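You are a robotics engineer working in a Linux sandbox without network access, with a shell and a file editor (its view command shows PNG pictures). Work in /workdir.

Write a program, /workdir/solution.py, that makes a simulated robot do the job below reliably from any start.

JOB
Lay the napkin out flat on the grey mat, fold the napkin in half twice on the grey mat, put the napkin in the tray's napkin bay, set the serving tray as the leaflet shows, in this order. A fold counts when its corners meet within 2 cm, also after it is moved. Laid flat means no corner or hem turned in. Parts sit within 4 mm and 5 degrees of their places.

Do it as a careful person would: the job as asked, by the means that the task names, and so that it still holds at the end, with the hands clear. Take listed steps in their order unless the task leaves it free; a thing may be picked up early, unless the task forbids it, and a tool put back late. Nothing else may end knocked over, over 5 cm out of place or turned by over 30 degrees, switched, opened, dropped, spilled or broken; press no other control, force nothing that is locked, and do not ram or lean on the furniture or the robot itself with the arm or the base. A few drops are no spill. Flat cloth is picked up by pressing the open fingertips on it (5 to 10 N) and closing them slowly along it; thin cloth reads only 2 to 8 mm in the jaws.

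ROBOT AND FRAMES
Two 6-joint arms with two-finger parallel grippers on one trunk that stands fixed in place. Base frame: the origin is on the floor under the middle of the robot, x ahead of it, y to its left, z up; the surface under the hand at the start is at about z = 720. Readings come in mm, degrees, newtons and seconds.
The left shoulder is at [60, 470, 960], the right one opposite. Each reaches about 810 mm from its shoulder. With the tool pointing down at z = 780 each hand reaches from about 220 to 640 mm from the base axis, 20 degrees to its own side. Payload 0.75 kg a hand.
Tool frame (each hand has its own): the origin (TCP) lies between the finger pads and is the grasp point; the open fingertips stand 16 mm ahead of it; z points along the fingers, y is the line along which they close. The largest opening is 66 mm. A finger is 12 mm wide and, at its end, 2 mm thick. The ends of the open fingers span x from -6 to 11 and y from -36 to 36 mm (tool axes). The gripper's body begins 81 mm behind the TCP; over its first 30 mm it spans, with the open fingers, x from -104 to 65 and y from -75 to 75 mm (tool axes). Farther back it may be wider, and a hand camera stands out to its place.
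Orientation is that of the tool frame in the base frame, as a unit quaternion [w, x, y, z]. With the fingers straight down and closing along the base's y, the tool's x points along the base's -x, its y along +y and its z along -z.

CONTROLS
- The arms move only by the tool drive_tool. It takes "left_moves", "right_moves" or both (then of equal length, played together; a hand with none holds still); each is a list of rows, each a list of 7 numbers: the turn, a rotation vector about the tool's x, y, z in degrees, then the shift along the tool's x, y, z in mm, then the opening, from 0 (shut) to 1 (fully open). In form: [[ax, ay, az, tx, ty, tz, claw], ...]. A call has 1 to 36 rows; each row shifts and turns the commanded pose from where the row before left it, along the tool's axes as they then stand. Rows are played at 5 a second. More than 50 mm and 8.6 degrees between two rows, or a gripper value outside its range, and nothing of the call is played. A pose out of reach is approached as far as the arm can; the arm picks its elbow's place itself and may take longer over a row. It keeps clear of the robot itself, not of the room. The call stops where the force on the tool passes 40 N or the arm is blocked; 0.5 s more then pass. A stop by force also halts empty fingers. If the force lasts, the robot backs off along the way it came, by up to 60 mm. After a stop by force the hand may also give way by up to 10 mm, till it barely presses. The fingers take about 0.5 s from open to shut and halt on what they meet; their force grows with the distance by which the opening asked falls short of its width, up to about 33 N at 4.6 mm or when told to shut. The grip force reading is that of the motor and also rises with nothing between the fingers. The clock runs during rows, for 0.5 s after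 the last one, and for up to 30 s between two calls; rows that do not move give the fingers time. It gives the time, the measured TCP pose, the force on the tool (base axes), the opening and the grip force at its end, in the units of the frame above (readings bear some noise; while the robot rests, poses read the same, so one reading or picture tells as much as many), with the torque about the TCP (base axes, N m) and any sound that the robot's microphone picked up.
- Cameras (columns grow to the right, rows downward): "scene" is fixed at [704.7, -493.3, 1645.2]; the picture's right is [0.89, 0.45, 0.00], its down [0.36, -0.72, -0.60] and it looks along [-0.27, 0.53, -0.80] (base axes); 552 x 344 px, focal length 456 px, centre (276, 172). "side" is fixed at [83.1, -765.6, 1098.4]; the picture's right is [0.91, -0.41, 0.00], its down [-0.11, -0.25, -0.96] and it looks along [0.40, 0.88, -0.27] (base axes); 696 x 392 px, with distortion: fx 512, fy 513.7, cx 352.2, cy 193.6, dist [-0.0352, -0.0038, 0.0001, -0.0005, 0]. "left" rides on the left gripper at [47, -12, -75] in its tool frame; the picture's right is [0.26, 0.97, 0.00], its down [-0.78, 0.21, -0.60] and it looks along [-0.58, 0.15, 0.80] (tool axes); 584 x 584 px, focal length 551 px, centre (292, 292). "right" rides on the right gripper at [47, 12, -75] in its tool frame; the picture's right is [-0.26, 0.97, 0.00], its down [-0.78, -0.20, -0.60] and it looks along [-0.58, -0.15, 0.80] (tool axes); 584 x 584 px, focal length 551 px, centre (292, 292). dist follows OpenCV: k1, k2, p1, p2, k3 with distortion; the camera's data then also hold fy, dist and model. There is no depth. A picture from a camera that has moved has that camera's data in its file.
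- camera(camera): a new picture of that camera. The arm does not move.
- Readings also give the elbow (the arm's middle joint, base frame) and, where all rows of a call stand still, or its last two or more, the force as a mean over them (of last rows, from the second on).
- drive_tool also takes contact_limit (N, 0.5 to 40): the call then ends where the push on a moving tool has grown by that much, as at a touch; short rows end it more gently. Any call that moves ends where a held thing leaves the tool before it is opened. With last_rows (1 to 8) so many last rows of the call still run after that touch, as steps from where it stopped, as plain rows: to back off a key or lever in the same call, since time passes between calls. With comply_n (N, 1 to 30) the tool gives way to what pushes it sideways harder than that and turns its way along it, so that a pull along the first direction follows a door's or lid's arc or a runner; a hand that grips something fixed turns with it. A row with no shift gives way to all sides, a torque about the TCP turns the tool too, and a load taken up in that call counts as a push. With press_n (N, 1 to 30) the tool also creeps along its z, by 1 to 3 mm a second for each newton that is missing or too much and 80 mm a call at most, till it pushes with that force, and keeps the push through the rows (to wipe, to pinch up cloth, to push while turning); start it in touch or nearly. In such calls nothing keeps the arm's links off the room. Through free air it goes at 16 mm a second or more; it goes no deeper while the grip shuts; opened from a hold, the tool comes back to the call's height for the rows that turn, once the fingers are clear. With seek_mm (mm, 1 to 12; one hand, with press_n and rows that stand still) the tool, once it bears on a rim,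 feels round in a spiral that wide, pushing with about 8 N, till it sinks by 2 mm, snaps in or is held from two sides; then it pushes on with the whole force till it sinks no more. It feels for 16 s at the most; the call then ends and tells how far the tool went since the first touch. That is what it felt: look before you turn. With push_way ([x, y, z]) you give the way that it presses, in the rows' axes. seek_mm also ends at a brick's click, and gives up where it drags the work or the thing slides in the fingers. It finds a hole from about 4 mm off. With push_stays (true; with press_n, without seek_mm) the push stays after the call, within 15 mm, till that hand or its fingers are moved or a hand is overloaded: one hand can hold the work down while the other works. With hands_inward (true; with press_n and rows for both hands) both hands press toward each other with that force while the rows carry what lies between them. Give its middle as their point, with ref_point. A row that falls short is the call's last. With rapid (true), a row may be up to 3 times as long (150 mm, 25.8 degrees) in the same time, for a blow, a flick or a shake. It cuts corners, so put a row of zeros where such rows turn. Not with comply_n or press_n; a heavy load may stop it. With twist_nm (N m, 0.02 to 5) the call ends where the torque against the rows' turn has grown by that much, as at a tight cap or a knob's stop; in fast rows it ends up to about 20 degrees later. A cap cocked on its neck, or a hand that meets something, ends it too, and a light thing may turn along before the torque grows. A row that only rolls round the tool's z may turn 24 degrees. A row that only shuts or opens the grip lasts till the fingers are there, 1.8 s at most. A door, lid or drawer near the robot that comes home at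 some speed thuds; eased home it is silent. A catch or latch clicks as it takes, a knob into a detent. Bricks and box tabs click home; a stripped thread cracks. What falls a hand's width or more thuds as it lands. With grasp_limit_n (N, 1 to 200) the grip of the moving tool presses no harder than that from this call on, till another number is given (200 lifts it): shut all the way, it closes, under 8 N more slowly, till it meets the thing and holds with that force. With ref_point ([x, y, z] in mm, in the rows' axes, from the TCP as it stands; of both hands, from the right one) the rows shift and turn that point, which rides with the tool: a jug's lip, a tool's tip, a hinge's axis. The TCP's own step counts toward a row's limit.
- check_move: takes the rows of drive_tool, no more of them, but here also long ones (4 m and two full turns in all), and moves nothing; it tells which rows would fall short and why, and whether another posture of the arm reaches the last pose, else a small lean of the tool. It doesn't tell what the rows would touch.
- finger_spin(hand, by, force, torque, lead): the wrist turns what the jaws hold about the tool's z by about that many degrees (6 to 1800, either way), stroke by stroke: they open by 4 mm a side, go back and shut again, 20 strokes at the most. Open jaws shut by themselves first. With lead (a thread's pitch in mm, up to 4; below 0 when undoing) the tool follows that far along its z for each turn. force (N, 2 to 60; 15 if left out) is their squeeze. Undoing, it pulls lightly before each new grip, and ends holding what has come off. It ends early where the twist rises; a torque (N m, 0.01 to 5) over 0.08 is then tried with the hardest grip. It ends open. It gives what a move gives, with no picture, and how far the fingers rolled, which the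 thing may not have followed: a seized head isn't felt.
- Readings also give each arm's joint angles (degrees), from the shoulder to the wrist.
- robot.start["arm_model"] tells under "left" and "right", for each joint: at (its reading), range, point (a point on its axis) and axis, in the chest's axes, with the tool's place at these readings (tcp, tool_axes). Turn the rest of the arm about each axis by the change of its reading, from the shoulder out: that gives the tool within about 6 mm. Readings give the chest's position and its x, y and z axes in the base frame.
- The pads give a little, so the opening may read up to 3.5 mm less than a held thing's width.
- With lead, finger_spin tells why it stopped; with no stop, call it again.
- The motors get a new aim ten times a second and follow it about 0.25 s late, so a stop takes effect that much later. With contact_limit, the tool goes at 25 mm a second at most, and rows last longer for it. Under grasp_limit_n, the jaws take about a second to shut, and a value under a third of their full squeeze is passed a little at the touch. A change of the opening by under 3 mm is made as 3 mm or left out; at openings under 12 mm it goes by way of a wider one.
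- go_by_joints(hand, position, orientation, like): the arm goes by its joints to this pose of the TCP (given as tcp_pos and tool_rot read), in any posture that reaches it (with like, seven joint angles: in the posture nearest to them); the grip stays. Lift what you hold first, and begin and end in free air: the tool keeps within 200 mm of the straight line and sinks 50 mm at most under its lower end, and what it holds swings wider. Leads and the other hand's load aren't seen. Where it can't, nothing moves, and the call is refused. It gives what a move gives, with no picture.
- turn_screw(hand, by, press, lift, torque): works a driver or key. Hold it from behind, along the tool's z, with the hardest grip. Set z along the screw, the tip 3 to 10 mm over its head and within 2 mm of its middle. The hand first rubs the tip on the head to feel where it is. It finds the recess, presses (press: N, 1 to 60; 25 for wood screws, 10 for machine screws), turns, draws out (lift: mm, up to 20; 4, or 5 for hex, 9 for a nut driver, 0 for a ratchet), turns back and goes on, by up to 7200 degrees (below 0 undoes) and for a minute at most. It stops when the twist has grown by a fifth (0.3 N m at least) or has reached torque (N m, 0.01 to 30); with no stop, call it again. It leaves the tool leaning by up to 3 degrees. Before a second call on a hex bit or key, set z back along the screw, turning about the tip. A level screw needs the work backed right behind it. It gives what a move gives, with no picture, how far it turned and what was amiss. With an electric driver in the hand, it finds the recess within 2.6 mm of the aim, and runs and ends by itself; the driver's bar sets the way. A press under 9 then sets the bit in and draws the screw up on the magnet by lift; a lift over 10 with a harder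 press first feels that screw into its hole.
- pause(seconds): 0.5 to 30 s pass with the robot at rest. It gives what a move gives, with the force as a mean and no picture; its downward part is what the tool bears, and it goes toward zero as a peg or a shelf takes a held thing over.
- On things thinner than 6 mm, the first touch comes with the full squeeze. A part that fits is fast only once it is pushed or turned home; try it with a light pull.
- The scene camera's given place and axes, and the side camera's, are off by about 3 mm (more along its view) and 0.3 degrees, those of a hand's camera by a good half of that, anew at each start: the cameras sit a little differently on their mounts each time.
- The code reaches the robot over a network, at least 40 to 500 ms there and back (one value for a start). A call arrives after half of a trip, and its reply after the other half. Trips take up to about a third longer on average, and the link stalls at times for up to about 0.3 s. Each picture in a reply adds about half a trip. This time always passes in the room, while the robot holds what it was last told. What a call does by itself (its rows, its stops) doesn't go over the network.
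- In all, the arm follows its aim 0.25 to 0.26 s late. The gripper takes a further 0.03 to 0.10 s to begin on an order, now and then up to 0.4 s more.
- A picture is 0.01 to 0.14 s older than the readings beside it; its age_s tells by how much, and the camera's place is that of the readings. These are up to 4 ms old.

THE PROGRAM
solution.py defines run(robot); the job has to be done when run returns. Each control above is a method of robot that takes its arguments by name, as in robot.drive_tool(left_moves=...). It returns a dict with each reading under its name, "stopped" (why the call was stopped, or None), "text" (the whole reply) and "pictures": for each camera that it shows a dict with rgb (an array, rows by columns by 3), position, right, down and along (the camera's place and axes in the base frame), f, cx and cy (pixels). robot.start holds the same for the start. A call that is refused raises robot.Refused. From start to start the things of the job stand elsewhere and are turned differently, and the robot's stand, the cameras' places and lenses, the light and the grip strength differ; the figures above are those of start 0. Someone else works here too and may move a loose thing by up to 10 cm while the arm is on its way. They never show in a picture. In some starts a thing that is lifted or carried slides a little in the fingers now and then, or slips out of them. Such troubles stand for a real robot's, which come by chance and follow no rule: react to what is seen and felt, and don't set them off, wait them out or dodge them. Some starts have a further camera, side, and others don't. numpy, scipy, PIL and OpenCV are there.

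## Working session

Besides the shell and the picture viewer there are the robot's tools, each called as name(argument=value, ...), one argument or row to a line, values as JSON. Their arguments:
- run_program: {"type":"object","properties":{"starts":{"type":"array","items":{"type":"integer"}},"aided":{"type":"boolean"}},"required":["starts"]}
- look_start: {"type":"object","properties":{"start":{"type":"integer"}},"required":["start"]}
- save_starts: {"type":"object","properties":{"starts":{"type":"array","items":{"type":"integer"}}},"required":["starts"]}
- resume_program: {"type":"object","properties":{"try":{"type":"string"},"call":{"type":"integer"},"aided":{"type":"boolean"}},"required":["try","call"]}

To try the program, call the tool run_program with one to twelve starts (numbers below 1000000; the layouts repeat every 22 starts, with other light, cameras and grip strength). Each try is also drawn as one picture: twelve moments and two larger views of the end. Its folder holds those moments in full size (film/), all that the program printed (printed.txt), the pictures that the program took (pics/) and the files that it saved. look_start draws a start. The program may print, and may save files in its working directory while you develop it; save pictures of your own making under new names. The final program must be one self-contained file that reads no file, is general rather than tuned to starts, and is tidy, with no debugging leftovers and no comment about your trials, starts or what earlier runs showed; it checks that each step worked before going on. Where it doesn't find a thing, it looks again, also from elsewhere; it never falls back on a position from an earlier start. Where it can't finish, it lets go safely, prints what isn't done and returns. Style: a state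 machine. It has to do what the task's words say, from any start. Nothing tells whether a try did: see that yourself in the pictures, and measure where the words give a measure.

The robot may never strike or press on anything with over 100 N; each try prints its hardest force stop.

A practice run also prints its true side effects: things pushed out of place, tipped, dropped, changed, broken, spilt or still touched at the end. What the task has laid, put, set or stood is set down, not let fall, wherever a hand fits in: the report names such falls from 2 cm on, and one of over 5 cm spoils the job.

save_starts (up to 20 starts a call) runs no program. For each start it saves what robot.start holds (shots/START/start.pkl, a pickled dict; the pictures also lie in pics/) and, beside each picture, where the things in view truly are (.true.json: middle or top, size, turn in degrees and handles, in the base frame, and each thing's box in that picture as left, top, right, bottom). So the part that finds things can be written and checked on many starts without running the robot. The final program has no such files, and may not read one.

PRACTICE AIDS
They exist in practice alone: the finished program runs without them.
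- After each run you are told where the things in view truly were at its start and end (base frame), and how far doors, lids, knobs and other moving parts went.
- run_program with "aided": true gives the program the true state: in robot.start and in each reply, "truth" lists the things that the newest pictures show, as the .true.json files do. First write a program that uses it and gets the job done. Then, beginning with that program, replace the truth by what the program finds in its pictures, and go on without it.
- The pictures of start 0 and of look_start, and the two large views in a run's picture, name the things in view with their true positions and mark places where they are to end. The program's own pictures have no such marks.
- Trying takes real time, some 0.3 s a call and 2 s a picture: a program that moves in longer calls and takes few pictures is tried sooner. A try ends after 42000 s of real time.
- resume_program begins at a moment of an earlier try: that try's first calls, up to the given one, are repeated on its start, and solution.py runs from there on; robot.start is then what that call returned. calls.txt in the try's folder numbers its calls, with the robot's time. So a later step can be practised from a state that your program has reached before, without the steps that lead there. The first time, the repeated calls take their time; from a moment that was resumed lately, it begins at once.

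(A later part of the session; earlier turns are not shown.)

run_program(
  starts=[888,889,890,891,892,893,894,895,1110,1117,1119,1120],
  aided=true,
)

```text
start 888: the program ran to its end; ended at 576 s after 262 calls; force stops 0; side effects: table napkin is still touched; picture: runs/231_start888/film.png
truly, at the start (base frame, mm): napkin middle [412.0, 164.0, 747.0], its own corners [[314.0, 253.0, 727.0], [363.0, 88.0, 727.0], [407.0, 153.0, 797.0], [493.0, 268.0, 727.0]], 21% lying open; grey mat top [518.0, 570.0, 720.0], turned -90.0 degrees; tray's napkin bay top [401.0, 170.0, 726.0], turned -85.0 degrees; serving tray middle [441.0, 173.0, 730.0], turned -85.0 degrees; oil cruet middle [500.0, -188.0, 767.0], turned -46.0 degrees; yellow stopper middle [632.0, -152.0, 733.0], turned -135.0 degrees; salt pot middle [408.0, -65.0, 743.0], turned 65.0 degrees; blue lid middle [351.0, -159.0, 732.0], turned -94.0 degrees; oregano pot middle [621.0, -63.0, 743.0], turned 3.0 degrees; green lid middle [309.0, -61.0, 732.0], turned -52.0 degrees; pepper pot middle [534.0, -86.0, 743.0], turned 80.0 degrees; black lid middle [277.0, -147.0, 732.0], turned -53.0 degrees; olive oil tin middle [312.0, -325.0, 740.0], turned 0.0 degrees; caper jar middle [443.0, -325.0, 753.0], turned -90.0 degrees; sea salt box middle [533.0, -320.0, 740.0], turned -86.0 degrees
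truly, at the end (base frame, mm): napkin middle [729.0, 200.0, 955.0], its own corners [[800.0, 360.0, 1118.0], [644.0, 48.0, 1126.0], [641.0, 54.0, 758.0], [821.0, 369.0, 800.0]], 14% lying open; grey mat top [518.0, 570.0, 720.0], turned -90.0 degrees; tray's napkin bay top [400.0, 169.0, 726.0], turned -84.0 degrees; serving tray middle [440.0, 173.0, 730.0], turned -84.0 degrees; oil cruet middle [500.0, -188.0, 767.0], turned -46.0 degrees; yellow stopper middle [632.0, -152.0, 733.0], turned -135.0 degrees; salt pot middle [408.0, -65.0, 743.0], turned 65.0 degrees; blue lid middle [351.0, -159.0, 732.0], turned -94.0 degrees; oregano pot middle [621.0, -63.0, 743.0], turned 3.0 degrees; green lid middle [309.0, -61.0, 732.0], turned -52.0 degrees; pepper pot middle [534.0, -86.0, 743.0], turned 80.0 degrees; black lid middle [277.0, -147.0, 732.0], turned -53.0 degrees; tray leaflet middle [776.0, 40.0, 853.0], turned -90.0 degrees
truly, parts that move: brown carton left wall turns from 90 (shut) to 0 (open) degrees: 2 at the start, 2 to 2 on the way, 2 at the end; brown carton left bottom flap turns from 90 (shut) to 0 (open) degrees: 0 at the start, 0 to 0 on the way, 0 at the end; brown carton left top flap turns from 90 (shut) to 0 (open) degrees: 0 at the start, 0 to 0 on the way, 0 at the end
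^^^^^^^^^
SystemError: out of real time

start 889: the program ran to its end; ended at 541 s after 276 calls; force stops 0; side effects: table napkin is still touched; picture: runs/231_start889/film.png
truly, at the start (base frame, mm): napkin middle [452.0, 27.0, 747.0], its own corners [[361.0, 125.0, 727.0], [395.0, -45.0, 727.0], [446.0, 17.0, 797.0], [541.0, 124.0, 727.0]], 21% lying open; grey mat top [568.0, 420.0, 720.0], turned -90.0 degrees; tray's napkin bay top [440.0, 34.0, 726.0], turned -90.0 degrees; serving tray middle [480.0, 34.0, 730.0], turned -90.0 degrees; oil cruet middle [582.0, -164.0, 767.0], turned -160.0 degrees; yellow stopper middle [621.0, -247.0, 733.0], turned -64.0 degrees; salt pot middle [481.0, -214.0, 743.0], turned -95.0 degrees; blue lid middle [553.0, -298.0, 732.0], turned -81.0 degrees; oregano pot middle [391.0, -186.0, 743.0], turned -90.0 degrees; green lid middle [440.0, -292.0, 732.0], turned 14.0 degrees; pepper pot middle [313.0, -213.0, 743.0], turned -96.0 degrees; black lid middle [339.0, -299.0, 732.0], turned -102.0 degrees; caper jar middle [493.0, -475.0, 753.0], turned -90.0 degrees; olive oil tin middle [362.0, -475.0, 740.0], turned 0.0 degrees; sea salt box middle [583.0, -470.0, 740.0], turned -86.0 degrees; shipping label middle [643.0, -595.0, 795.0], turned -90.0 degrees
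truly, at the end (base frame, mm): napkin middle [506.0, 248.0, 752.0], its own corners [[690.0, 413.0, 721.0], [372.0, 320.0, 722.0], [422.0, 119.0, 920.0], [363.0, 295.0, 725.0]], 38% lying open; grey mat top [568.0, 420.0, 720.0], turned -90.0 degrees; tray's napkin bay top [441.0, 34.0, 726.0], turned -90.0 degrees; serving tray middle [481.0, 34.0, 730.0], turned -90.0 degrees; oil cruet middle [582.0, -164.0, 767.0], turned -160.0 degrees; yellow stopper middle [621.0, -247.0, 733.0], turned -64.0 degrees; salt pot middle [481.0, -214.0, 743.0], turned -95.0 degrees; blue lid middle [553.0, -298.0, 732.0], turned -81.0 degrees; oregano pot middle [391.0, -186.0, 743.0], turned -90.0 degrees; green lid middle [440.0, -292.0, 732.0], turned 14.0 degrees; pepper pot middle [313.0, -213.0, 743.0], turned -96.0 degrees; black lid middle [339.0, -299.0, 732.0], turned -102.0 degrees; tray leaflet middle [798.0, -36.0, 853.0], turned -98.0 degrees
truly, parts that move: brown carton left bottom flap turns from 90 (shut) to 0 (open) degrees: 0 at the start, 0 to 0 on the way, 0 at the end; brown carton left wall turns from 90 (shut) to 0 (open) degrees: 2 at the start, 2 to 2 on the way, 2 at the end
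^^^^^^^^^
SystemError: out of real time

start 890: the program ran to its end; ended at 582 s after 319 calls; force stops 1, the hardest at 40 N; side effects: none; picture: runs/231_start890/film.png
truly, at the start (base frame, mm): napkin middle [393.0, 200.0, 747.0], its own corners [[318.0, 310.0, 727.0], [327.0, 138.0, 727.0], [386.0, 191.0, 797.0], [496.0, 282.0, 727.0]], 21% lying open; grey mat top [518.0, 570.0, 720.0], turned -90.0 degrees; serving tray middle [423.0, 203.0, 730.0], turned -98.0 degrees; oil cruet middle [350.0, -143.0, 767.0], turned 151.0 degrees; yellow stopper middle [411.0, -47.0, 733.0], turned -2.0 degrees; salt pot middle [269.0, -73.0, 743.0], turned 100.0 degrees; blue lid middle [573.0, -166.0, 732.0], turned -26.0 degrees; oregano pot middle [427.0, -177.0, 743.0], turned 14.0 degrees; green lid middle [478.0, -9.0, 732.0], turned 55.0 degrees; pepper pot middle [255.0, -151.0, 743.0], turned -120.0 degrees; black lid middle [566.0, -64.0, 732.0], turned -8.0 degrees; olive oil tin middle [312.0, -325.0, 740.0], turned 0.0 degrees; caper jar middle [443.0, -325.0, 753.0], turned -90.0 degrees; sea salt box middle [533.0, -320.0, 740.0], turned -86.0 degrees
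truly, at the end (base frame, mm): napkin middle [528.0, 554.0, 722.0], its own corners [[409.0, 783.0, 721.0], [305.0, 429.0, 721.0], [597.0, 339.0, 721.0], [752.0, 657.0, 724.0]], 90% lying open; grey mat top [518.0, 570.0, 720.0], turned -90.0 degrees; tray's napkin bay top [383.0, 207.0, 726.0], turned -98.0 degrees; serving tray middle [422.0, 202.0, 730.0], turned -98.0 degrees; oil cruet middle [350.0, -143.0, 767.0], turned 151.0 degrees; yellow stopper middle [411.0, -47.0, 733.0], turned -2.0 degrees; salt pot middle [269.0, -73.0, 743.0], turned 100.0 degrees; blue lid middle [573.0, -166.0, 732.0], turned -26.0 degrees; oregano pot middle [427.0, -177.0, 743.0], turned 14.0 degrees; green lid middle [478.0, -9.0, 732.0], turned 55.0 degrees; pepper pot middle [255.0, -151.0, 743.0], turned -120.0 degrees; black lid middle [566.0, -64.0, 732.0], turned -8.0 degrees; olive oil tin middle [312.0, -325.0, 740.0], turned 0.0 degrees; caper jar middle [443.0, -325.0, 753.0], turned -90.0 degrees; sea salt box middle [533.0, -320.0, 740.0], turned -86.0 degrees; shipping label middle [593.0, -445.0, 795.0], turned -90.0 degrees
truly, parts that move: brown carton left bottom flap turns from 90 (shut) to 0 (open) degrees: 0 at the start, 0 to 0 on the way, 0 at the end; brown carton left wall turns from 90 (shut) to 0 (open) degrees: 2 at the start, 2 to 2 on the way, 2 at the end; brown carton left top flap turns from 90 (shut) to 0 (open) degrees: 0 at the start, 0 to 0 on the way, 0 at the end; brown carton front bottom flap turns from 90 (shut) to 0 (open) degrees: 0 at the start, 0 to 0 on the way, 0 at the end
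140 s, pass_tip: the fingers missed the hanging napkin
^^^^^^^^^
SystemError: out of real time

start 891: the program ran to its end; ended at 582 s after 253 calls; force stops 0; side effects: none; picture: runs/231_start891/film.png
truly, at the start (base frame, mm): napkin middle [454.0, 47.0, 747.0], its own corners [[362.0, 143.0, 727.0], [399.0, -25.0, 727.0], [448.0, 37.0, 797.0], [542.0, 145.0, 727.0]], 21% lying open; grey mat top [568.0, 420.0, 720.0], turned -90.0 degrees; serving tray middle [483.0, 55.0, 730.0], turned -89.0 degrees; oil cruet middle [561.0, -191.0, 767.0], turned -93.0 degrees; yellow stopper middle [673.0, -303.0, 733.0], turned -124.0 degrees; salt pot middle [478.0, -245.0, 743.0], turned -82.0 degrees; blue lid middle [478.0, -318.0, 732.0], turned 104.0 degrees; oregano pot middle [471.0, -167.0, 743.0], turned -83.0 degrees; green lid middle [339.0, -212.0, 732.0], turned -68.0 degrees; pepper pot middle [560.0, -287.0, 743.0], turned -101.0 degrees; black lid middle [368.0, -304.0, 732.0], turned -111.0 degrees; caper jar middle [493.0, -475.0, 753.0], turned -90.0 degrees; olive oil tin middle [362.0, -475.0, 740.0], turned 0.0 degrees; sea salt box middle [583.0, -470.0, 740.0], turned -86.0 degrees
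truly, at the end (base frame, mm): napkin middle [467.0, 336.0, 724.0], its own corners [[730.0, 407.0, 728.0], [409.0, 479.0, 721.0], [281.0, 154.0, 755.0], [400.0, 447.0, 720.0]], 48% lying open; grey mat top [568.0, 420.0, 720.0], turned -90.0 degrees; tray's napkin bay top [443.0, 54.0, 726.0], turned -89.0 degrees; serving tray middle [483.0, 55.0, 730.0], turned -89.0 degrees; oil cruet middle [561.0, -191.0, 767.0], turned -93.0 degrees; yellow stopper middle [673.0, -303.0, 733.0], turned -124.0 degrees; salt pot middle [478.0, -245.0, 743.0], turned -82.0 degrees; blue lid middle [478.0, -318.0, 732.0], turned 104.0 degrees; oregano pot middle [471.0, -167.0, 743.0], turned -83.0 degrees; green lid middle [339.0, -212.0, 732.0], turned -68.0 degrees; pepper pot middle [560.0, -287.0, 743.0], turned -101.0 degrees; black lid middle [368.0, -304.0, 732.0], turned -111.0 degrees; olive oil tin middle [362.0, -475.0, 740.0], turned 0.0 degrees; caper jar middle [493.0, -475.0, 753.0], turned -90.0 degrees
truly, parts that move: brown carton left bottom flap turns from 90 (shut) to 0 (open) degrees: 0 at the start, 0 to 0 on the way, 0 at the end; brown carton left wall turns from 90 (shut) to 0 (open) degrees: 2 at the start, 2 to 2 on the way, 2 at the end; brown carton left top flap turns from 90 (shut) to 0 (open) degrees: 0 at the start, 0 to 0 on the way, 0 at the end
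550 s, spread: the napkin does not lie open
^^^^^^^^^
SystemError: out of real time

start 892: the program ran to its end; ended at 583 s after 319 calls; force stops 0; side effects: none; picture: runs/231_start892/film.png
truly, at the start (base frame, mm): napkin middle [470.0, -55.0, 747.0], its own corners [[391.0, 53.0, 727.0], [407.0, -119.0, 727.0], [463.0, -64.0, 797.0], [570.0, 32.0, 727.0]], 21% lying open; grey mat top [568.0, 320.0, 720.0], turned -90.0 degrees; tray's napkin bay top [460.0, -47.0, 726.0], turned -96.0 degrees; serving tray middle [500.0, -51.0, 730.0], turned -96.0 degrees; oil cruet middle [653.0, -349.0, 767.0], turned -63.0 degrees; yellow stopper middle [638.0, -283.0, 733.0], turned 119.0 degrees; salt pot middle [502.0, -270.0, 743.0], turned -93.0 degrees; blue lid middle [487.0, -378.0, 732.0], turned 43.0 degrees; oregano pot middle [422.0, -300.0, 743.0], turned -60.0 degrees; green lid middle [396.0, -407.0, 732.0], turned -133.0 degrees; pepper pot middle [310.0, -297.0, 743.0], turned 149.0 degrees; black lid middle [301.0, -384.0, 732.0], turned -100.0 degrees; caper jar middle [493.0, -575.0, 753.0], turned -90.0 degrees; olive oil tin middle [362.0, -575.0, 740.0], turned 0.0 degrees; sea salt box middle [583.0, -570.0, 740.0], turned -86.0 degrees; tray leaflet middle [803.0, -191.0, 853.0], turned -90.0 degrees
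truly, at the end (base frame, mm): napkin middle [545.0, 326.0, 721.0], its own corners [[769.0, 458.0, 723.0], [417.0, 543.0, 723.0], [320.0, 189.0, 731.0], [670.0, 111.0, 730.0]], 98% lying open; grey mat top [568.0, 320.0, 720.0], turned -90.0 degrees; tray's napkin bay top [460.0, -46.0, 726.0], turned -96.0 degrees; serving tray middle [500.0, -51.0, 730.0], turned -96.0 degrees; oil cruet middle [653.0, -349.0, 767.0], turned -63.0 degrees; yellow stopper middle [638.0, -283.0, 733.0], turned 119.0 degrees; salt pot middle [502.0, -270.0, 743.0], turned -93.0 degrees; blue lid middle [487.0, -378.0, 732.0], turned 43.0 degrees; oregano pot middle [422.0, -300.0, 743.0], turned -60.0 degrees; green lid middle [396.0, -407.0, 732.0], turned -133.0 degrees; pepper pot middle [310.0, -297.0, 743.0], turned 149.0 degrees; black lid middle [301.0, -384.0, 732.0], turned -100.0 degrees; olive oil tin middle [362.0, -575.0, 740.0], turned 0.0 degrees
truly, parts that move: brown carton left bottom flap turns from 90 (shut) to 0 (open) degrees: 0 at the start, 0 to 0 on the way, 0 at the end
178 s, lay_double: the napkin slipped from a hand
^^^^^^^^^
SystemError: out of real time

start 893: the program ran to its end; ended at 571 s after 318 calls; force stops 0; side effects: table napkin is still touched; picture: runs/231_start893/film.png
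truly, at the start (base frame, mm): napkin middle [455.0, 15.0, 747.0], its own corners [[372.0, 120.0, 727.0], [393.0, -52.0, 727.0], [448.0, 5.0, 797.0], [552.0, 104.0, 727.0]], 21% lying open; grey mat top [568.0, 420.0, 720.0], turned -90.0 degrees; serving tray middle [484.0, 20.0, 730.0], turned -94.0 degrees; oil cruet middle [652.0, -290.0, 767.0], turned -179.0 degrees; yellow stopper middle [451.0, -296.0, 733.0], turned 156.0 degrees; salt pot middle [565.0, -201.0, 743.0], turned 58.0 degrees; blue lid middle [639.0, -182.0, 732.0], turned 158.0 degrees; oregano pot middle [583.0, -301.0, 743.0], turned 67.0 degrees; green lid middle [482.0, -171.0, 732.0], turned -93.0 degrees; pepper pot middle [321.0, -196.0, 743.0], turned -38.0 degrees; black lid middle [398.0, -230.0, 732.0], turned -135.0 degrees; brown carton back bottom flap middle [331.0, -815.0, 731.0], turned to 0.0 degrees (shut 90.0, open 0.0); brown carton front bottom flap middle [331.0, -675.0, 722.0], turned to 0.0 degrees (shut 90.0, open 0.0); brown carton left bottom flap middle [335.0, -640.0, 728.0], turned to 0.0 degrees (shut 90.0, open 0.0); brown carton back wall middle [418.0, -815.0, 731.0], turned to 178.0 degrees (shut 90.0, open 0.0); brown carton middle [418.0, -675.0, 722.0], turned -90.0 degrees
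truly, at the end (base frame, mm): napkin middle [360.0, 25.0, 1217.0], its own corners [[336.0, 54.0, 1457.0], [324.0, -32.0, 1149.0], [347.0, 14.0, 974.0], [389.0, 87.0, 1144.0]], 8% lying open; grey mat top [568.0, 420.0, 720.0], turned -90.0 degrees; tray's napkin bay top [433.0, 18.0, 726.0], turned -92.0 degrees; serving tray middle [473.0, 17.0, 730.0], turned -92.0 degrees; oil cruet middle [652.0, -290.0, 767.0], turned -179.0 degrees; yellow stopper middle [451.0, -296.0, 733.0], turned 156.0 degrees; salt pot middle [565.0, -201.0, 743.0], turned 58.0 degrees; blue lid middle [639.0, -182.0, 732.0], turned 158.0 degrees; oregano pot middle [583.0, -301.0, 743.0], turned 67.0 degrees; green lid middle [482.0, -171.0, 732.0], turned -93.0 degrees; pepper pot middle [321.0, -196.0, 743.0], turned -38.0 degrees; black lid middle [398.0, -230.0, 732.0], turned -135.0 degrees
truly, parts that move: brown carton back bottom flap turns from 90 (shut) to 0 (open) degrees: 0 at the start, 0 to 0 on the way, 0 at the end; brown carton front bottom flap turns from 90 (shut) to 0 (open) degrees: 0 at the start, 0 to 0 on the way, 0 at the end; brown carton left bottom flap turns from 90 (shut) to 0 (open) degrees: 0 at the start, 0 to 0 on the way, 0 at the end; brown carton back wall turns from 90 (shut) to 0 (open) degrees: 178 at the start, 178 to 178 on the way, 178 at the end; brown carton left wall turns from 90 (shut) to 0 (open) degrees: 2 at the start, 2 to 2 on the way, 2 at the end; brown carton left top flap turns from 90 (shut) to 0 (open) degrees: 0 at the start, 0 to 0 on the way, 0 at the end
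405 s, spread: the napkin does not lie open
540 s, take_hem: the fingers missed the hanging napkin
^^^^^^^^^
SystemError: out of real time

start 894: the program ran to its end; ended at 560 s after 306 calls; force stops 0; side effects: table napkin is still touched; picture: runs/231_start894/film.png
truly, at the start (base frame, mm): napkin middle [415.0, 73.0, 747.0], its own corners [[334.0, 179.0, 727.0], [352.0, 7.0, 727.0], [408.0, 63.0, 797.0], [513.0, 160.0, 727.0]], 21% lying open; grey mat top [568.0, 420.0, 720.0], turned -90.0 degrees; serving tray middle [444.0, 77.0, 730.0], turned -95.0 degrees; oil cruet middle [549.0, -239.0, 767.0], turned 122.0 degrees; yellow stopper middle [370.0, -236.0, 733.0], turned -101.0 degrees; salt pot middle [639.0, -277.0, 743.0], turned -172.0 degrees; blue lid middle [523.0, -317.0, 732.0], turned 49.0 degrees; oregano pot middle [389.0, -354.0, 743.0], turned 141.0 degrees; green lid middle [445.0, -207.0, 732.0], turned -121.0 degrees; pepper pot middle [307.0, -213.0, 743.0], turned -80.0 degrees; black lid middle [313.0, -288.0, 732.0], turned -73.0 degrees; olive oil tin middle [362.0, -475.0, 740.0], turned 0.0 degrees; caper jar middle [493.0, -475.0, 753.0], turned -90.0 degrees; sea salt box middle [583.0, -470.0, 740.0], turned -86.0 degrees
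truly, at the end (base frame, mm): napkin middle [338.0, 12.0, 1221.0], its own corners [[332.0, 40.0, 1431.0], [287.0, 102.0, 1144.0], [398.0, 28.0, 983.0], [308.0, 81.0, 1152.0]], 7% lying open; grey mat top [568.0, 420.0, 720.0], turned -90.0 degrees; tray's napkin bay top [405.0, 81.0, 726.0], turned -95.0 degrees; serving tray middle [444.0, 77.0, 730.0], turned -95.0 degrees; oil cruet middle [549.0, -239.0, 767.0], turned 122.0 degrees; yellow stopper middle [370.0, -236.0, 733.0], turned -101.0 degrees; salt pot middle [639.0, -277.0, 743.0], turned -172.0 degrees; blue lid middle [523.0, -317.0, 732.0], turned 49.0 degrees; oregano pot middle [389.0, -354.0, 743.0], turned 141.0 degrees; green lid middle [445.0, -207.0, 732.0], turned -121.0 degrees; pepper pot middle [307.0, -213.0, 743.0], turned -80.0 degrees; black lid middle [313.0, -288.0, 732.0], turned -73.0 degrees
truly, parts that move: brown carton left bottom flap turns from 90 (shut) to 0 (open) degrees: 0 at the start, 0 to 0 on the way, 0 at the end; brown carton left wall turns from 90 (shut) to 0 (open) degrees: 2 at the start, 2 to 2 on the way, 2 at the end; brown carton left top flap turns from 90 (shut) to 0 (open) degrees: 0 at the start, 0 to 0 on the way, 0 at the end
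^^^^^^^^^
SystemError: out of real time

start 895: the program ran to its end; ended at 675 s after 371 calls; force stops 0; side effects: none; picture: runs/231_start895/film.png
truly, at the start (base frame, mm): napkin middle [463.0, 75.0, 747.0], its own corners [[397.0, 191.0, 727.0], [392.0, 18.0, 727.0], [455.0, 67.0, 797.0], [572.0, 149.0, 727.0]], 21% lying open; grey mat top [568.0, 420.0, 720.0], turned -90.0 degrees; serving tray middle [493.0, 75.0, 730.0], turned -103.0 degrees; oil cruet middle [620.0, -204.0, 767.0], turned -150.0 degrees; yellow stopper middle [626.0, -287.0, 733.0], turned -177.0 degrees; salt pot middle [481.0, -202.0, 743.0], turned -73.0 degrees; blue lid middle [538.0, -285.0, 732.0], turned -99.0 degrees; oregano pot middle [548.0, -218.0, 743.0], turned -94.0 degrees; green lid middle [388.0, -306.0, 732.0], turned -72.0 degrees; pepper pot middle [312.0, -167.0, 743.0], turned 160.0 degrees; black lid middle [389.0, -220.0, 732.0], turned -132.0 degrees
truly, at the end (base frame, mm): napkin middle [560.0, 411.0, 722.0], its own corners [[503.0, 612.0, 721.0], [332.0, 291.0, 721.0], [691.0, 184.0, 723.0], [777.0, 550.0, 728.0]], 91% lying open; grey mat top [568.0, 420.0, 720.0], turned -90.0 degrees; tray's napkin bay top [454.0, 84.0, 726.0], turned -103.0 degrees; serving tray middle [493.0, 75.0, 730.0], turned -103.0 degrees; oil cruet middle [620.0, -204.0, 767.0], turned -150.0 degrees; yellow stopper middle [626.0, -287.0, 733.0], turned -177.0 degrees; salt pot middle [481.0, -202.0, 743.0], turned -73.0 degrees; blue lid middle [538.0, -285.0, 732.0], turned -99.0 degrees; oregano pot middle [548.0, -218.0, 743.0], turned -94.0 degrees; green lid middle [388.0, -306.0, 732.0], turned -72.0 degrees; pepper pot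 middle [312.0, -167.0, 743.0], turned 160.0 degrees; black lid middle [389.0, -220.0, 732.0], turned -132.0 degrees; olive oil tin middle [362.0, -475.0, 740.0], turned 0.0 degrees; caper jar middle [493.0, -475.0, 753.0], turned -90.0 degrees
truly, parts that move: brown carton left wall turns from 90 (shut) to 0 (open) degrees: 2 at the start, 2 to 2 on the way, 2 at the end
^^^^^^^^^
SystemError: out of real time

start 1110: the program ran to its end; ended at 1280 s after 703 calls; force stops 0; side effects: none; picture: runs/231_start1110/film.png
truly, at the start (base frame, mm): napkin middle [393.0, 200.0, 747.0], its own corners [[318.0, 310.0, 727.0], [327.0, 138.0, 727.0], [386.0, 191.0, 797.0], [496.0, 282.0, 727.0]], 21% lying open; grey mat top [518.0, 570.0, 720.0], turned -90.0 degrees; serving tray middle [423.0, 203.0, 730.0], turned -98.0 degrees; oil cruet middle [350.0, -143.0, 767.0], turned 151.0 degrees; yellow stopper middle [411.0, -47.0, 733.0], turned -2.0 degrees; salt pot middle [269.0, -73.0, 743.0], turned 100.0 degrees; blue lid middle [573.0, -166.0, 732.0], turned -26.0 degrees; oregano pot middle [427.0, -177.0, 743.0], turned 14.0 degrees; green lid middle [478.0, -9.0, 732.0], turned 55.0 degrees; pepper pot middle [255.0, -151.0, 743.0], turned -120.0 degrees; black lid middle [566.0, -64.0, 732.0], turned -8.0 degrees; olive oil tin middle [312.0, -325.0, 740.0], turned 0.0 degrees; caper jar middle [443.0, -325.0, 753.0], turned -90.0 degrees
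truly, at the end (base frame, mm): napkin middle [522.0, 668.0, 735.0], its own corners [[529.0, 635.0, 722.0], [444.0, 688.0, 721.0], [517.0, 647.0, 727.0], [543.0, 635.0, 720.0]], 21% lying open; grey mat top [518.0, 570.0, 720.0], turned -90.0 degrees; tray's napkin bay top [383.0, 208.0, 726.0], turned -98.0 degrees; serving tray middle [423.0, 202.0, 730.0], turned -98.0 degrees; oil cruet middle [560.0, 280.0, 773.0], turned -166.0 degrees; yellow stopper middle [560.0, 280.0, 823.0], turned 32.0 degrees; salt pot middle [549.0, 218.0, 749.0], turned -174.0 degrees; blue lid middle [548.0, 218.0, 777.0], turned 165.0 degrees; oregano pot middle [542.0, 155.0, 749.0], turned -10.0 degrees; green lid middle [544.0, 156.0, 782.0], turned 70.0 degrees; pepper pot middle [535.0, 90.0, 749.0], turned -43.0 degrees; black lid middle [535.0, 91.0, 777.0], turned 67.0 degrees; brown carton left bottom flap middle [285.0, -490.0, 728.0], turned to 0.0 degrees (shut 90.0, open 0.0); olive oil tin middle [312.0, -325.0, 740.0], turned 0.0 degrees; brown carton left wall middle [368.0, -490.0, 728.0], turned to 2.0 degrees (shut 90.0, open 0.0); tray leaflet middle [766.0, 28.0, 853.0], turned -89.0 degrees
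truly, parts that move: brown carton left bottom flap turns from 90 (shut) to 0 (open) degrees: 0 at the start, 0 to 0 on the way, 0 at the end; brown carton left wall turns from 90 (shut) to 0 (open) degrees: 2 at the start, 2 to 2 on the way, 2 at the end; brown carton front bottom flap turns from 90 (shut) to 0 (open) degrees: 0 at the start, 0 to 0 on the way, 0 at the end; brown carton left top flap turns from 90 (shut) to 0 (open) degrees: 0 at the start, 0 to 0 on the way, 0 at the end
778 s, check_part: the blue lid does not sit in its place
926 s, check_part: the green lid does not sit in its place
984 s, take_part: the fingers did not get the green lid
1097 s, check_part: the black lid does not sit in its place
^^^^^^^^^
SystemError: out of real time

start 1117: the program ran to its end; ended at 1128 s after 678 calls; force stops 0; side effects: table oil stopper is still touched; picture: runs/231_start1117/film.png
truly, at the start (base frame, mm): napkin middle [353.0, 30.0, 747.0], its own corners [[290.0, 147.0, 727.0], [281.0, -25.0, 727.0], [345.0, 21.0, 797.0], [464.0, 101.0, 727.0]], 21% lying open; grey mat top [468.0, 420.0, 720.0], turned -90.0 degrees; serving tray middle [383.0, 30.0, 730.0], turned -104.0 degrees; oil cruet middle [512.0, -187.0, 767.0], turned -7.0 degrees; yellow stopper middle [425.0, -185.0, 733.0], turned -169.0 degrees; salt pot middle [311.0, -214.0, 743.0], turned 176.0 degrees; blue lid middle [394.0, -286.0, 732.0], turned 86.0 degrees; oregano pot middle [536.0, -288.0, 743.0], turned -164.0 degrees; green lid middle [312.0, -302.0, 732.0], turned -73.0 degrees; pepper pot middle [222.0, -200.0, 743.0], turned -65.0 degrees; black lid middle [244.0, -303.0, 732.0], turned 99.0 degrees; caper jar middle [393.0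, -475.0, 753.0], turned -90.0 degrees; sea salt box middle [483.0, -470.0, 740.0], turned -86.0 degrees; olive oil tin middle [262.0, -475.0, 740.0], turned 0.0 degrees; tray leaflet middle [730.0, -124.0, 853.0], turned -90.0 degrees; shipping label middle [543.0, -595.0, 795.0], turned -90.0 degrees
truly, at the end (base frame, mm): napkin middle [439.0, 496.0, 739.0], its own corners [[374.0, 566.0, 721.0], [449.0, 432.0, 721.0], [467.0, 522.0, 723.0], [407.0, 573.0, 723.0]], 21% lying open; grey mat top [468.0, 420.0, 720.0], turned -90.0 degrees; serving tray middle [387.0, 36.0, 730.0], turned -103.0 degrees; oil cruet middle [529.0, 103.0, 773.0], turned 35.0 degrees; yellow stopper middle [242.0, -129.0, 733.0], turned 177.0 degrees; salt pot middle [514.0, 40.0, 749.0], turned -179.0 degrees; blue lid middle [515.0, 39.0, 777.0], turned 107.0 degrees; oregano pot middle [502.0, -24.0, 749.0], turned -137.0 degrees; green lid middle [501.0, -25.0, 777.0], turned -58.0 degrees; pepper pot middle [488.0, -84.0, 749.0], turned -178.0 degrees; black lid middle [596.0, -107.0, 733.0], turned -26.0 degrees; caper jar middle [393.0, -475.0, 753.0], turned -90.0 degrees; olive oil tin middle [262.0, -475.0, 740.0], turned 0.0 degrees; sea salt box middle [483.0, -470.0, 740.0], turned -86.0 degrees; shipping label middle [543.0, -595.0, 795.0], turned -90.0 degrees; brown carton left top flap middle [400.0, -640.0, 728.0], turned to 0.0 degrees (shut 90.0, open 0.0)
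truly, parts that move: brown carton left wall turns from 90 (shut) to 0 (open) degrees: 2 at the start, 2 to 2 on the way, 2 at the end; brown carton left top flap turns from 90 (shut) to 0 (open) degrees: 0 at the start, 0 to 0 on the way, 0 at the end
726 s, check_part: the blue lid does not sit in its place
864 s, check_part: the green lid does not sit in its place
991 s, check_part: the black lid does not sit in its place
1038 s, take_part: the fingers did not get the black lid
^^^^^^^^^
SystemError: out of real time

start 1119: the program ran to its end; ended at 789 s after 503 calls; force stops 0; side effects: none; picture: runs/231_start1119/film.png
truly, at the start (base frame, mm): napkin middle [420.0, 146.0, 747.0], its own corners [[342.0, 254.0, 727.0], [356.0, 82.0, 727.0], [413.0, 136.0, 797.0], [521.0, 231.0, 727.0]], 21% lying open; grey mat top [568.0, 520.0, 720.0], turned -90.0 degrees; tray's napkin bay top [410.0, 154.0, 726.0], turned -97.0 degrees; serving tray middle [450.0, 149.0, 730.0], turned -97.0 degrees; oil cruet middle [643.0, -55.0, 767.0], turned 118.0 degrees; yellow stopper middle [480.0, -200.0, 733.0], turned 96.0 degrees; salt pot middle [551.0, -117.0, 743.0], turned -176.0 degrees; blue lid middle [619.0, -153.0, 732.0], turned 159.0 degrees; oregano pot middle [432.0, -135.0, 743.0], turned -17.0 degrees; green lid middle [403.0, -212.0, 732.0], turned -81.0 degrees; pepper pot middle [362.0, -96.0, 743.0], turned -104.0 degrees; black lid middle [310.0, -164.0, 732.0], turned 85.0 degrees; olive oil tin middle [362.0, -375.0, 740.0], turned 0.0 degrees; caper jar middle [493.0, -375.0, 753.0], turned -90.0 degrees; sea salt box middle [583.0, -370.0, 740.0], turned -86.0 degrees
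truly, at the end (base frame, mm): napkin middle [544.0, 621.0, 743.0], its own corners [[560.0, 690.0, 744.0], [563.0, 689.0, 744.0], [537.0, 611.0, 721.0], [467.0, 595.0, 721.0]], 15% lying open; grey mat top [568.0, 520.0, 720.0], turned -90.0 degrees; tray's napkin bay top [413.0, 153.0, 726.0], turned -97.0 degrees; serving tray middle [453.0, 149.0, 730.0], turned -97.0 degrees; oil cruet middle [590.0, 230.0, 773.0], turned -131.0 degrees; yellow stopper middle [590.0, 230.0, 822.0], turned -68.0 degrees; salt pot middle [582.0, 168.0, 749.0], turned 10.0 degrees; blue lid middle [581.0, 168.0, 777.0], turned -4.0 degrees; oregano pot middle [573.0, 104.0, 749.0], turned -35.0 degrees; green lid middle [573.0, 104.0, 777.0], turned 92.0 degrees; pepper pot middle [568.0, 39.0, 749.0], turned -83.0 degrees; black lid middle [569.0, 39.0, 777.0], turned 135.0 degrees; olive oil tin middle [362.0, -375.0, 740.0], turned 0.0 degrees; brown carton left bottom flap middle [335.0, -540.0, 728.0], turned to 0.0 degrees (shut 90.0, open 0.0); brown carton left wall middle [418.0, -540.0, 728.0], turned to 2.0 degrees (shut 90.0, open 0.0); caper jar middle [493.0, -375.0, 753.0], turned -90.0 degrees
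truly, parts that move: brown carton left bottom flap turns from 90 (shut) to 0 (open) degrees: 0 at the start, 0 to 0 on the way, 0 at the end; brown carton left wall turns from 90 (shut) to 0 (open) degrees: 2 at the start, 2 to 2 on the way, 2 at the end; brown carton front bottom flap turns from 90 (shut) to 0 (open) degrees: 0 at the start, 0 to 0 on the way, 0 at the end
Not done: the napkin does not lie folded in its bay.

start 1120: the program ran to its end; ended at 1000 s after 645 calls; force stops 0; side effects: none; picture: runs/231_start1120/film.png
truly, at the start (base frame, mm): napkin middle [403.0, -15.0, 747.0], its own corners [[333.0, 98.0, 727.0], [335.0, -74.0, 727.0], [396.0, -23.0, 797.0], [510.0, 64.0, 727.0]], 21% lying open; grey mat top [518.0, 370.0, 720.0], turned -90.0 degrees; serving tray middle [433.0, -13.0, 730.0], turned -100.0 degrees; oil cruet middle [426.0, -248.0, 767.0], turned -7.0 degrees; yellow stopper middle [625.0, -301.0, 733.0], turned 105.0 degrees; salt pot middle [519.0, -291.0, 743.0], turned 32.0 degrees; blue lid middle [432.0, -356.0, 732.0], turned 149.0 degrees; oregano pot middle [358.0, -301.0, 743.0], turned -98.0 degrees; green lid middle [347.0, -398.0, 732.0], turned -32.0 degrees; pepper pot middle [303.0, -215.0, 743.0], turned -87.0 degrees; black lid middle [252.0, -329.0, 732.0], turned -84.0 degrees; caper jar middle [443.0, -525.0, 753.0], turned -90.0 degrees; sea salt box middle [533.0, -520.0, 740.0], turned -86.0 degrees; olive oil tin middle [312.0, -525.0, 740.0], turned 0.0 degrees; shipping label middle [593.0, -645.0, 795.0], turned -90.0 degrees; label feeder middle [619.0, -645.0, 757.0], turned -90.0 degrees
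truly, at the end (base frame, mm): napkin middle [505.0, 453.0, 744.0], its own corners [[417.0, 482.0, 721.0], [530.0, 379.0, 721.0], [537.0, 416.0, 726.0], [461.0, 456.0, 762.0]], 18% lying open; grey mat top [518.0, 370.0, 720.0], turned -90.0 degrees; tray's napkin bay top [392.0, -7.0, 726.0], turned -100.0 degrees; serving tray middle [431.0, -14.0, 730.0], turned -100.0 degrees; oil cruet middle [572.0, 58.0, 773.0], turned 75.0 degrees; yellow stopper middle [571.0, 60.0, 825.0], turned -147.0 degrees; salt pot middle [558.0, -3.0, 749.0], turned 27.0 degrees; blue lid middle [559.0, -3.0, 777.0], turned 177.0 degrees; oregano pot middle [549.0, -65.0, 749.0], turned -88.0 degrees; green lid middle [549.0, -64.0, 777.0], turned -6.0 degrees; pepper pot middle [539.0, -129.0, 749.0], turned -80.0 degrees; black lid middle [539.0, -128.0, 777.0], turned -49.0 degrees; olive oil tin middle [312.0, -525.0, 740.0], turned 0.0 degrees; caper jar middle [443.0, -525.0, 753.0], turned -90.0 degrees; sea salt box middle [533.0, -520.0, 740.0], turned -86.0 degrees; brown carton left bottom flap middle [285.0, -690.0, 728.0], turned to 0.0 degrees (shut 90.0, open 0.0)
truly, parts that move: brown carton left bottom flap turns from 90 (shut) to 0 (open) degrees: 0 at the start, 0 to 0 on the way, 0 at the end; brown carton left wall turns from 90 (shut) to 0 (open) degrees: 2 at the start, 2 to 2 on the way, 2 at the end; brown carton left top flap turns from 90 (shut) to 0 (open) degrees: 0 at the start, 0 to 0 on the way, 0 at the end
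635 s, check_part: the blue lid does not sit in its place
768 s, check_part: the green lid does not sit in its place
Not done: the napkin does not lie folded in its bay.
```

```bash
cd /workdir; for s in 888 889 890 891 892 893 894 895 1110 1117 1119 1120; do echo "== $s"; grep -E "glide|  corner \[| next |FLAT|!!|== (lay_flat|take_neighbour|spread)| ear [0-9]|sides| pinch \[" runs/231_start$s/log.txt | awk '/== take_neighbour/{n=1;next} /== spread/{n=0} /== lay_flat/{n=0;next} / pinch /{if(n){match($0,/ w [0-9.]+/); printf "%s", substr($0,RSTART,RLENGTH)}; next} /corner/{match($0,/cut.*/); c=substr($0,RSTART,RLENGTH); if(n==1){n=2}else printf " {%s}", c; next} /glide/{printf "\n%s", $0; next} /sides/{match($0,/cuts [^]]*]/); c=substr($0,RSTART+5,RLENGTH-5); gsub(/\. */," ",c); printf " %s", c; next} {sub(/^\[[0-9]+\] +/,""); printf " %s", substr($0,1,42)}'; echo; done
```

```text
== 888

[95]    glide 0 tip w 2.3 next lay_flat
[151]    glide 0 tip w 1.4 next lay_flat == spread t=401.6 real=1969 [6 6 7 5 ] FLAT {} w 2.3 next lay_flat
== 889

[96]    glide 1 tip w 1.9 next lay_flat
[148]    glide 1 tip w 2.2 next lay_flat
[201]    glide 1 tip w 2.2 next lay_flat
[253]    glide 1 tip w 3.0 {cut 15 apart 296 0.95 True}
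== 890
 !! pass_tip the fingers missed the hanging
[116]    glide 0 tip w 2.2 next lay_flat
[170]    glide 0 tip w 1.9 next lay_flat == spread t=367.4 real=1856 [4 7 4 7 ] [4 8 3 7 ] FLAT {} w 1.9 next lay_flat == spread t=555.0 real=2461 [7 6 3 8 ]
== 891

[94]    glide 1 tip w 1.8 next lay_flat
[145]    glide 1 tip w 2.3 next lay_flat
[195]    glide 1 tip w 3.2 {cut 14 apart 285 0.98 True} w 2.3 next lay_flat == spread t=544.0 real=2473 !! spread the napkin does not lie open
== 892

[96]    glide 0 tip !! lay_double the napkin slipped from a ha
[117]    glide 0 tip w 3.4 {cut 13 apart 265 0.99 False} w 9.7 {cut 10 apart 263 0.99 False} w 1.5 next swap_diagonal
[188]    glide 0 tip w 2.5 next lay_flat
[238]    glide 0 tip w 2.1 next lay_flat == spread t=504.2 real=2398 [ 4 19 8 17 ] [ 5 12 9 13 ] ear 1 1
== 893

[97]    glide 1 tip w 3.5 {cut 7 apart 278 1.0 False} w 3.5 {cut 7 apart 279 0.99 False} w 1.6 next swap_diagonal
[179]    glide 1 tip w 3.5 {cut 17 apart 276 1.0 False} w 2.0 next lay_flat == spread t=399.8 real=1967 !! spread the napkin does not lie open !! take_hem the fingers missed the hanging
[318]    glide 1 tip
== 894

[93]    glide 0 tip w 2.2 next lay_flat
[150]    glide 0 tip w 2.4 next lay_flat
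[204]    glide 0 tip w 2.4 next swap_diagonal
[256]    glide 0 tip w 1.9 next lay_flat
== 895

[91]    glide 1 tip w 1.8 next lay_flat == spread t=239.3 real=1133 [ 7 9 11 12 ] [ 3 5 10 10 ] ear 3 1 [ 4 6 11 7 ] [ 4 6 12 6 ] ear 2 1 [ 4 5 10 6 ] [ 3 6 10 7 ] FLAT {} w 1.8 next swap_diagonal
[328]    glide 1 tip w 1.8 next lay_flat == spread t=651.6 real=2469
== 1110

[94]    glide 0 tip w 2.7 next lay_flat == spread t=266.5 real=1134 [6 5 9 5 ] [7 6 8 6 ] [6 4 8 6 ] FLAT !! check_part the blue lid does not sit in !! check_part the green lid does not sit i !! take_part the fingers did not get the g !! check_part the black lid does not sit i
== 1117

[103]    glide 1 tip w 1.1 next lay_flat == spread t=262.8 real=1143 [ 6 6 8 17 ] ear 3 1 [ 5 6 9 16 ] ear 3 2 [ 5 6 9 11 ] [6 6 8 5 ] [6 5 7 4 ] FLAT !! check_part the blue lid does not sit in !! check_part the green lid does not sit i !! check_part the black lid does not sit i !! take_part the fingers did not get the b
== 1119

[96]    glide 1 tip w 2.5 next swap_diagonal
== 1120

[97]    glide 0 tip w 1.7 next lay_flat == spread t=232.8 real=1010 [ 5 5 9 15 ] ear 3 1 [ 5 5 9 16 ] ear 3 2 [6 6 8 7 ] [5 4 8 9 ] [5 5 8 6 ] FLAT !! check_part the blue lid does not sit in !! check_part the green lid does not sit i
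```

```bash
cd /workdir; for s in 1110 1117 1119 1120; do echo "== $s"; grep -E "verify .* (lid|stopper)|vessel|!!|== press" runs/231_start$s/log.txt | sed -e 's/array//g; s/, *(\?\[[0-9.]*, -\?[0-9.]*\])\?$//; s/  */ /g' | awk '/vessel/{printf " V%s", $NF; next}{printf "\n%s", substr($0,1,112)}'; echo; done
```

```text
== 1110

[402] verify blue lid [-3.6 -2.1 7.2] proud 7.6 0.78 ('TRUE', ([-1. , -3. , -2.5]), 'tilt', 15 V0.74
[402] !! check_part the blue lid does not sit in its place
[414] verify blue lid [ 0.3 -7. -0.3] proud 0.1 0.71 ('TRUE', ([-1. , -3. , -2.5]), 'tilt', 15 V0.75
[470] verify blue lid [-5.7 1.4 0.5] proud 1.2 1.0 ('TRUE', ([-1. , 0. , -7.5]), 'tilt', 0 V0.74
[490] verify green lid [-5.4 3.1 -3.7] proud -3.2 0.64 ('TRUE', ([ 2. , 1. , -2.5]), 'tilt', 14 V0.68
[490] !! check_part the green lid does not sit in its place
[502] verify green lid [-0.9 4.8 8.2] proud 8.8 0.91 ('TRUE', ([ 2. , 1. , -2.5]), 'tilt', 14 V0.67
[524] !! take_part the fingers did not get the green lid
[593] verify black lid [1.3 1.8 6.1] proud 7.3 0.71 ('TRUE', ([ 1. , 3. , -2.5]), 'tilt', 17 V0.8
[593] !! check_part the black lid does not sit in its place
[605] verify black lid [0.7 3.2 6.8] proud 8.0 0.7 ('TRUE', ([ 1. , 3. , -2.5]), 'tilt', 17 V0.78
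[671] verify black lid [ 0.7 1.8 -1.6] proud -0.4 0.97 ('TRUE', ([ 0. , 1. , -7.5]), 'tilt', 0 V0.81
[691] verify yellow stopper [-1.8 0.2 3.7] proud 5.6 1.0 ('TRUE', ([-1. , 0. , -6.5]), 'tilt', 6 V0.8
[691] == press_cap t=1263.6 real=2484
== 1117

[413] verify blue lid [-1.6 6.6 8.7] proud 7.5 0.82 ('TRUE', ([-2. , 0. , -2.5]), 'tilt', 13 V0.71
[413] !! check_part the blue lid does not sit in its place
[425] verify blue lid [-5.3 -1. 8.2] proud 7.0 0.81 ('TRUE', ([-2. , 0. , -2.5]), 'tilt', 13 V0.69
[480] verify blue lid [-1.3 -1.5 0.4] proud 0.4 1.0 ('TRUE', ([ 1. , -1. , -7.5]), 'tilt', 0 V0.67
[501] verify green lid [-3.2 -8. 8.8] proud 8.0 0.78 ('TRUE', ([ 1. , -2. , -2.5]), 'tilt', 16 V0.75
[501] !! check_part the green lid does not sit in its place
[513] verify green lid [ -1.3 -10.2 8.7] proud 7.9 0.79 ('TRUE', ([ 1. , -2. , -2.5]), 'tilt', 16 V0.73
[567] verify green lid [-4.5 -9.6 1.2] proud 0.4 0.99 ('TRUE', ([-1. , -1. , -7.5]), 'tilt', 0 V0.78
[587] verify black lid [ 2.2 -9.1 -2.8] proud -2.8 0.77 ('TRUE', ([ 4. , -1. , -2.5]), 'tilt', 22 V0.8
[587] !! check_part the black lid does not sit in its place
[599] verify black lid [ 0.7 -8.8 -4. ] proud -4.0 0.78 ('TRUE', ([ 4. , -1. , -2.5]), 'tilt', 22 V0.78
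[619] !! take_part the fingers did not get the black lid
== 1119

[337] verify blue lid [0.9 2. 0. ] proud 0.0 1.0 ('TRUE', ([-1. , 0. , -7.5]), 'tilt', 0 V0.73
[337] == press_cap t=559.1 real=1506
[352] verify blue lid [1.5 2. 0. ] proud 0.0 1.0 ('TRUE', ([-1. , 0. , -7.5]), 'tilt', 0 V0.73
[393] verify green lid [ 1. -0.2 0.4] proud 0.4 0.99 ('TRUE', ([ 1. , -1. , -7.5]), 'tilt', 0 V0.7
[393] == press_cap t=637.0 real=1611
[408] verify green lid [ 1.2 -0.4 0.4] proud 0.4 0.98 ('TRUE', ([ 0. , 0. , -7.5]), 'tilt', 0 V0.71
[428] verify black lid [ 2.3 -1.2 -1.4] proud -1.4 0.99 ('TRUE', ([ 0. , 1. , -7.5]), 'tilt', 0 V0.71
[428] == press_cap t=680.1 real=1673
[442] verify black lid [ 3.6 -2.7 -2. ] proud -2.0 0.99 ('TRUE', ([ 1. , 0. , -7.5]), 'tilt', 0 V0.73
[494] verify yellow stopper [-3.8 1.5 5.2] proud 6.4 1.0 ('TRUE', ([ 0. , 0. , -11.5]), 'tilt', 0 V0.77
[496] verify blue lid [ 2.9 1.2 -0.7] proud -0.7 1.0 ('TRUE', ([-1. , 0. , -7.5]), 'tilt', 0 V0.73
[498] verify green lid [ 2.1 -1.1 0.4] proud 0.4 0.98 ('TRUE', ([ 0. , 0. , -7.5]), 'tilt', 0 V0.72
[500] verify black lid [ 3.3 -2.3 -0.7] proud -0.7 0.98 ('TRUE', ([ 1. , 0. , -7.5]), 'tilt', 0 V0.75
[502] verify yellow stopper [-4. 1.6 5.1] proud 6.3 0.99 ('TRUE', ([ 0. , 0. , -11.5]), 'tilt', 0 V0.74
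== 1120

[387] verify blue lid [-1.7 2.8 1.1] proud -3.1 0.83 ('TRUE', ([-3. , -1. , -2.5]), 'tilt', 22 V0.76
[387] !! check_part the blue lid does not sit in its place
[399] verify blue lid [2.6 2.8 0.3] proud -3.9 0.83 ('TRUE', ([-3. , -1. , -2.5]), 'tilt', 22 V0.77
[455] verify blue lid [-0.2 1.6 5.4] proud 1.9 0.93 ('TRUE', ([ 1. , -1. , -7.5]), 'tilt', 0 V0.67
[476] verify green lid [-0.4 1.1 9.3] proud 6.2 0.82 ('TRUE', ([-2. , 0. , -2.5]), 'tilt', 14 V0.72
[476] !! check_part the green lid does not sit in its place
[488] verify green lid [-0.2 1.2 9.3] proud 6.3 0.81 ('TRUE', ([-2. , 0. , -2.5]), 'tilt', 14 V0.72
[542] verify green lid [2.9 2.1 5.2] proud 1.4 0.98 ('TRUE', ([ 0. , 1. , -7.5]), 'tilt', 0 V0.72
[562] verify black lid [3.9 1.9 6.6] proud 3.4 0.99 ('TRUE', ([ 0. , 1. , -7.5]), 'tilt', 0 V0.77
[562] == press_cap t=880.5 real=2108
[576] verify black lid [4.7 2.1 5.8] proud 2.7 0.98 ('TRUE', ([ 0. , 1. , -7.5]), 'tilt', 0 V0.74
[620] verify yellow stopper [3.6 1.3 5.1] proud 3.3 0.92 ('TRUE', ([-1. , 1. , -7.5]), 'tilt', 19 V0.85
[620] == press_cap t=963.0 real=2207
[634] verify yellow stopper [4.9 1.5 4.8] proud 3.0 0.97 ('TRUE', ([-1. , 2. , -8.5]), 'tilt', 18 V0.85
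[636] verify blue lid [0.3 1.2 4.9] proud 1.4 0.92 ('TRUE', ([ 1. , 0. , -7.5]), 'tilt', 0 V0.67
[639] verify green lid [3. 1.9 5.7] proud 1.8 0.98 ('TRUE', ([ 0. , 1. , -7.5]), 'tilt', 0 V0.77
[641] verify black lid [4.6 2.1 5.8] proud 2.6 0.98 ('TRUE', ([ 0. , 1. , -7.5]), 'tilt', 0 V0.76
[644] verify yellow stopper [4.8 1.6 4.8] proud 3.0 0.96 ('TRUE', ([-1. , 2. , -8.5]), 'tilt', 18 V0.86
```

```bash
cd /workdir; python3 /tmp/nb7b.py 231 1; python3 tools/nb8.py 231; for a in "1110 503 526" "1117 600 621"; do set -- $a; awk -F'[][]' -v a=$2 -v b=$3 '$2>=a&&$2<=b' runs/231_start$1/log.txt | grep -E "move|part \[|grasp|STOP" | cut -c1-170; done; grep -h -A12 "== take_part" runs/231_start11*/log.txt | grep -E "^\S+ +part \[" | awk '{ if ($0 ~ /\] 0\.[0-8][0-9]? /) print }'
```

```text
1110 0 tip A0T1 487 95 -12 -2 277 232 60 50 sep 43 cut 28
1117 0 tip A0T3 467 119 -93 -93 197 240 49 42 sep 44 cut 23
1119 0 tip A0T1 487 19 -100 -83 217 198 20 65 sep 48 cut 5
1120 0 tip A0T1 463 57 -5 4 205 227 47 14 sep 26 cut 16
888 0 tip A0T3 471 105 7 29 266 155 60 167 sep 105 cut 4
888 1 tip A0T1 467 57 -15 -4 208 245 44 29 sep 37 cut 29
888 2 flat A3T0 423 89 -23 -5 267 210 45 54 sep 59 cut 31
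889 0 tip A0T1 471 110 -85 -59 227 239 33 67 sep 58 cut 4
889 1 tip A0T3 467 92 -106 -91 225 217 34 47 sep 18 cut 5
889 2 tip A0T1 463 68 -89 -44 267 226 52 51 sep 43 cut 8
889 3 tip A0T1 479 18 -87 -81 232 214 48 57 sep 26 cut 15
890 0 tip A0T3 483 79 -60 -44 213 212 30 39 sep 19 cut 5
890 1 tip A0T1 459 9 -18 -15 222 251 59 59 sep 26 cut 14
890 2 flat A3T2 443 93 -37 12 189 238 71 44 sep 55 cut 26
891 0 tip A0T1 467 115 -115 -57 225 224 10 59 sep 91 cut 4
891 1 tip A0T1 471 60 -123 -80 229 232 23 69 sep 67 cut 3
891 2 tip A0T1 463 28 -101 -90 249 221 47 47 sep 31 cut 21
892 0 tip A0T1 471 53 -20 13 233 231 44 48 sep 15 cut 14
892 1 tip A0T1 471 41 -12 -2 243 234 44 59 sep 25 cut 8
892 2 tip A0T1 451 71 -38 -23 233 234 48 46 sep 10 cut 16
893 0 tip A0T3 483 65 -75 -64 223 194 45 65 sep 52 cut 7
893 1 tip A0T1 463 96 -82 -19 231 254 59 39 sep 32 cut 14
894 0 tip A0T1 451 45 -45 -14 209 188 9 63 sep 52 cut 5
894 1 tip A0T1 443 19 -23 -11 201 157 30 90 sep 75 cut 5
894 2 tip A0T1 475 56 -26 -20 214 205 39 65 sep 25 cut 12
894 3 tip A0T1 475 23 -32 -20 203 189 38 71 sep 36 cut 7
895 0 tip A0T1 459 62 -68 -55 168 182 143 94 sep 37 cut 18
895 1 flat A3T2 427 112 -88 -77 196 213 42 59 sep 40 cut 4
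895 2 tip A3T0 471 39 -128 -118 227 189 23 46 sep 46 cut 23
13 20 5 Counter({'mark_hem': 3, 'lift_napkin': 2}) dt 90.0 ears 0.8 share 0.84
20 30 3 Counter({'mark_hem': 3}) dt 129.0 ears 0.67 share 0.91
231 1110 100 [28] [2.7] 68 0.94 0 mark_hem 129
231 1117 110 [23] [1.1] 58 0.82 2 mark_hem 190
231 1120 104 [16] [1.7] 51 0.92 2 mark_hem 149
231 888 158 [29] [1.4] 67 0.91 0 mark_hem 100
231 890 177 [14] [1.9] 47 0.88 0 mark_hem 90
231 891 201 [21, 14] [3.2, 2.3] 47 0.48 0 lift_napkin 44
231 893 186 [14, 17] [3.5, 2.0] 52 0.48 0 lift_napkin 35
231 895 98 [18] [1.8] 54 0.84 2 mark_hem 224
[513]    move green lid left lean 10 rolls (0, 40) rise 86 to [280.  22. 720.] strength 28
[516]    part [-3.1  4.4  8.4] 0.8 [-1.6  1.5  6.8]
[522]    grasp w 0.0 [ 2.  -1.5  1.8]
[609]    move black lid right lean 15 rolls (0, 0) rise 112 to [ 490. -219.  720.] strength 32
[611]    part [ 6.4 -7.8 -6.7] 0.84 [11.1  2.2 -7.7]
[617]    grasp w 30.0 [3.  1.  3.2]
[317]    part [ 0.2 -1.9 -1.8] 0.89 [ 0.4 -0.1 -1.8]
[428]    part [ 3.2 -8.2 -7.6] 0.67 [ 6.7 -4.6 -9. ]
[516]    part [-3.1  4.4  8.4] 0.8 [-1.6  1.5  6.8]
[629]    part [-1.2  4.9  5.6] 0.6 [-0.5  2.7  3.4]
[438]    part [-4.   2.  -2.9] 0.67 [ 1.2  1.9 -2.8]
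[525]    part [ 2.5 -9.2 -2.8] 0.67 [ 6.4  0.1 -3. ]
[611]    part [ 6.4 -7.8 -6.7] 0.84 [11.1  2.2 -7.7]
[412]    part [ 3.1  1.4 -6.2] 0.77 [ 9.4  5.4 -2.9]
[500]    part [0.1 0.8 3.9] 0.67 [6.1 3.9 6. ]
```

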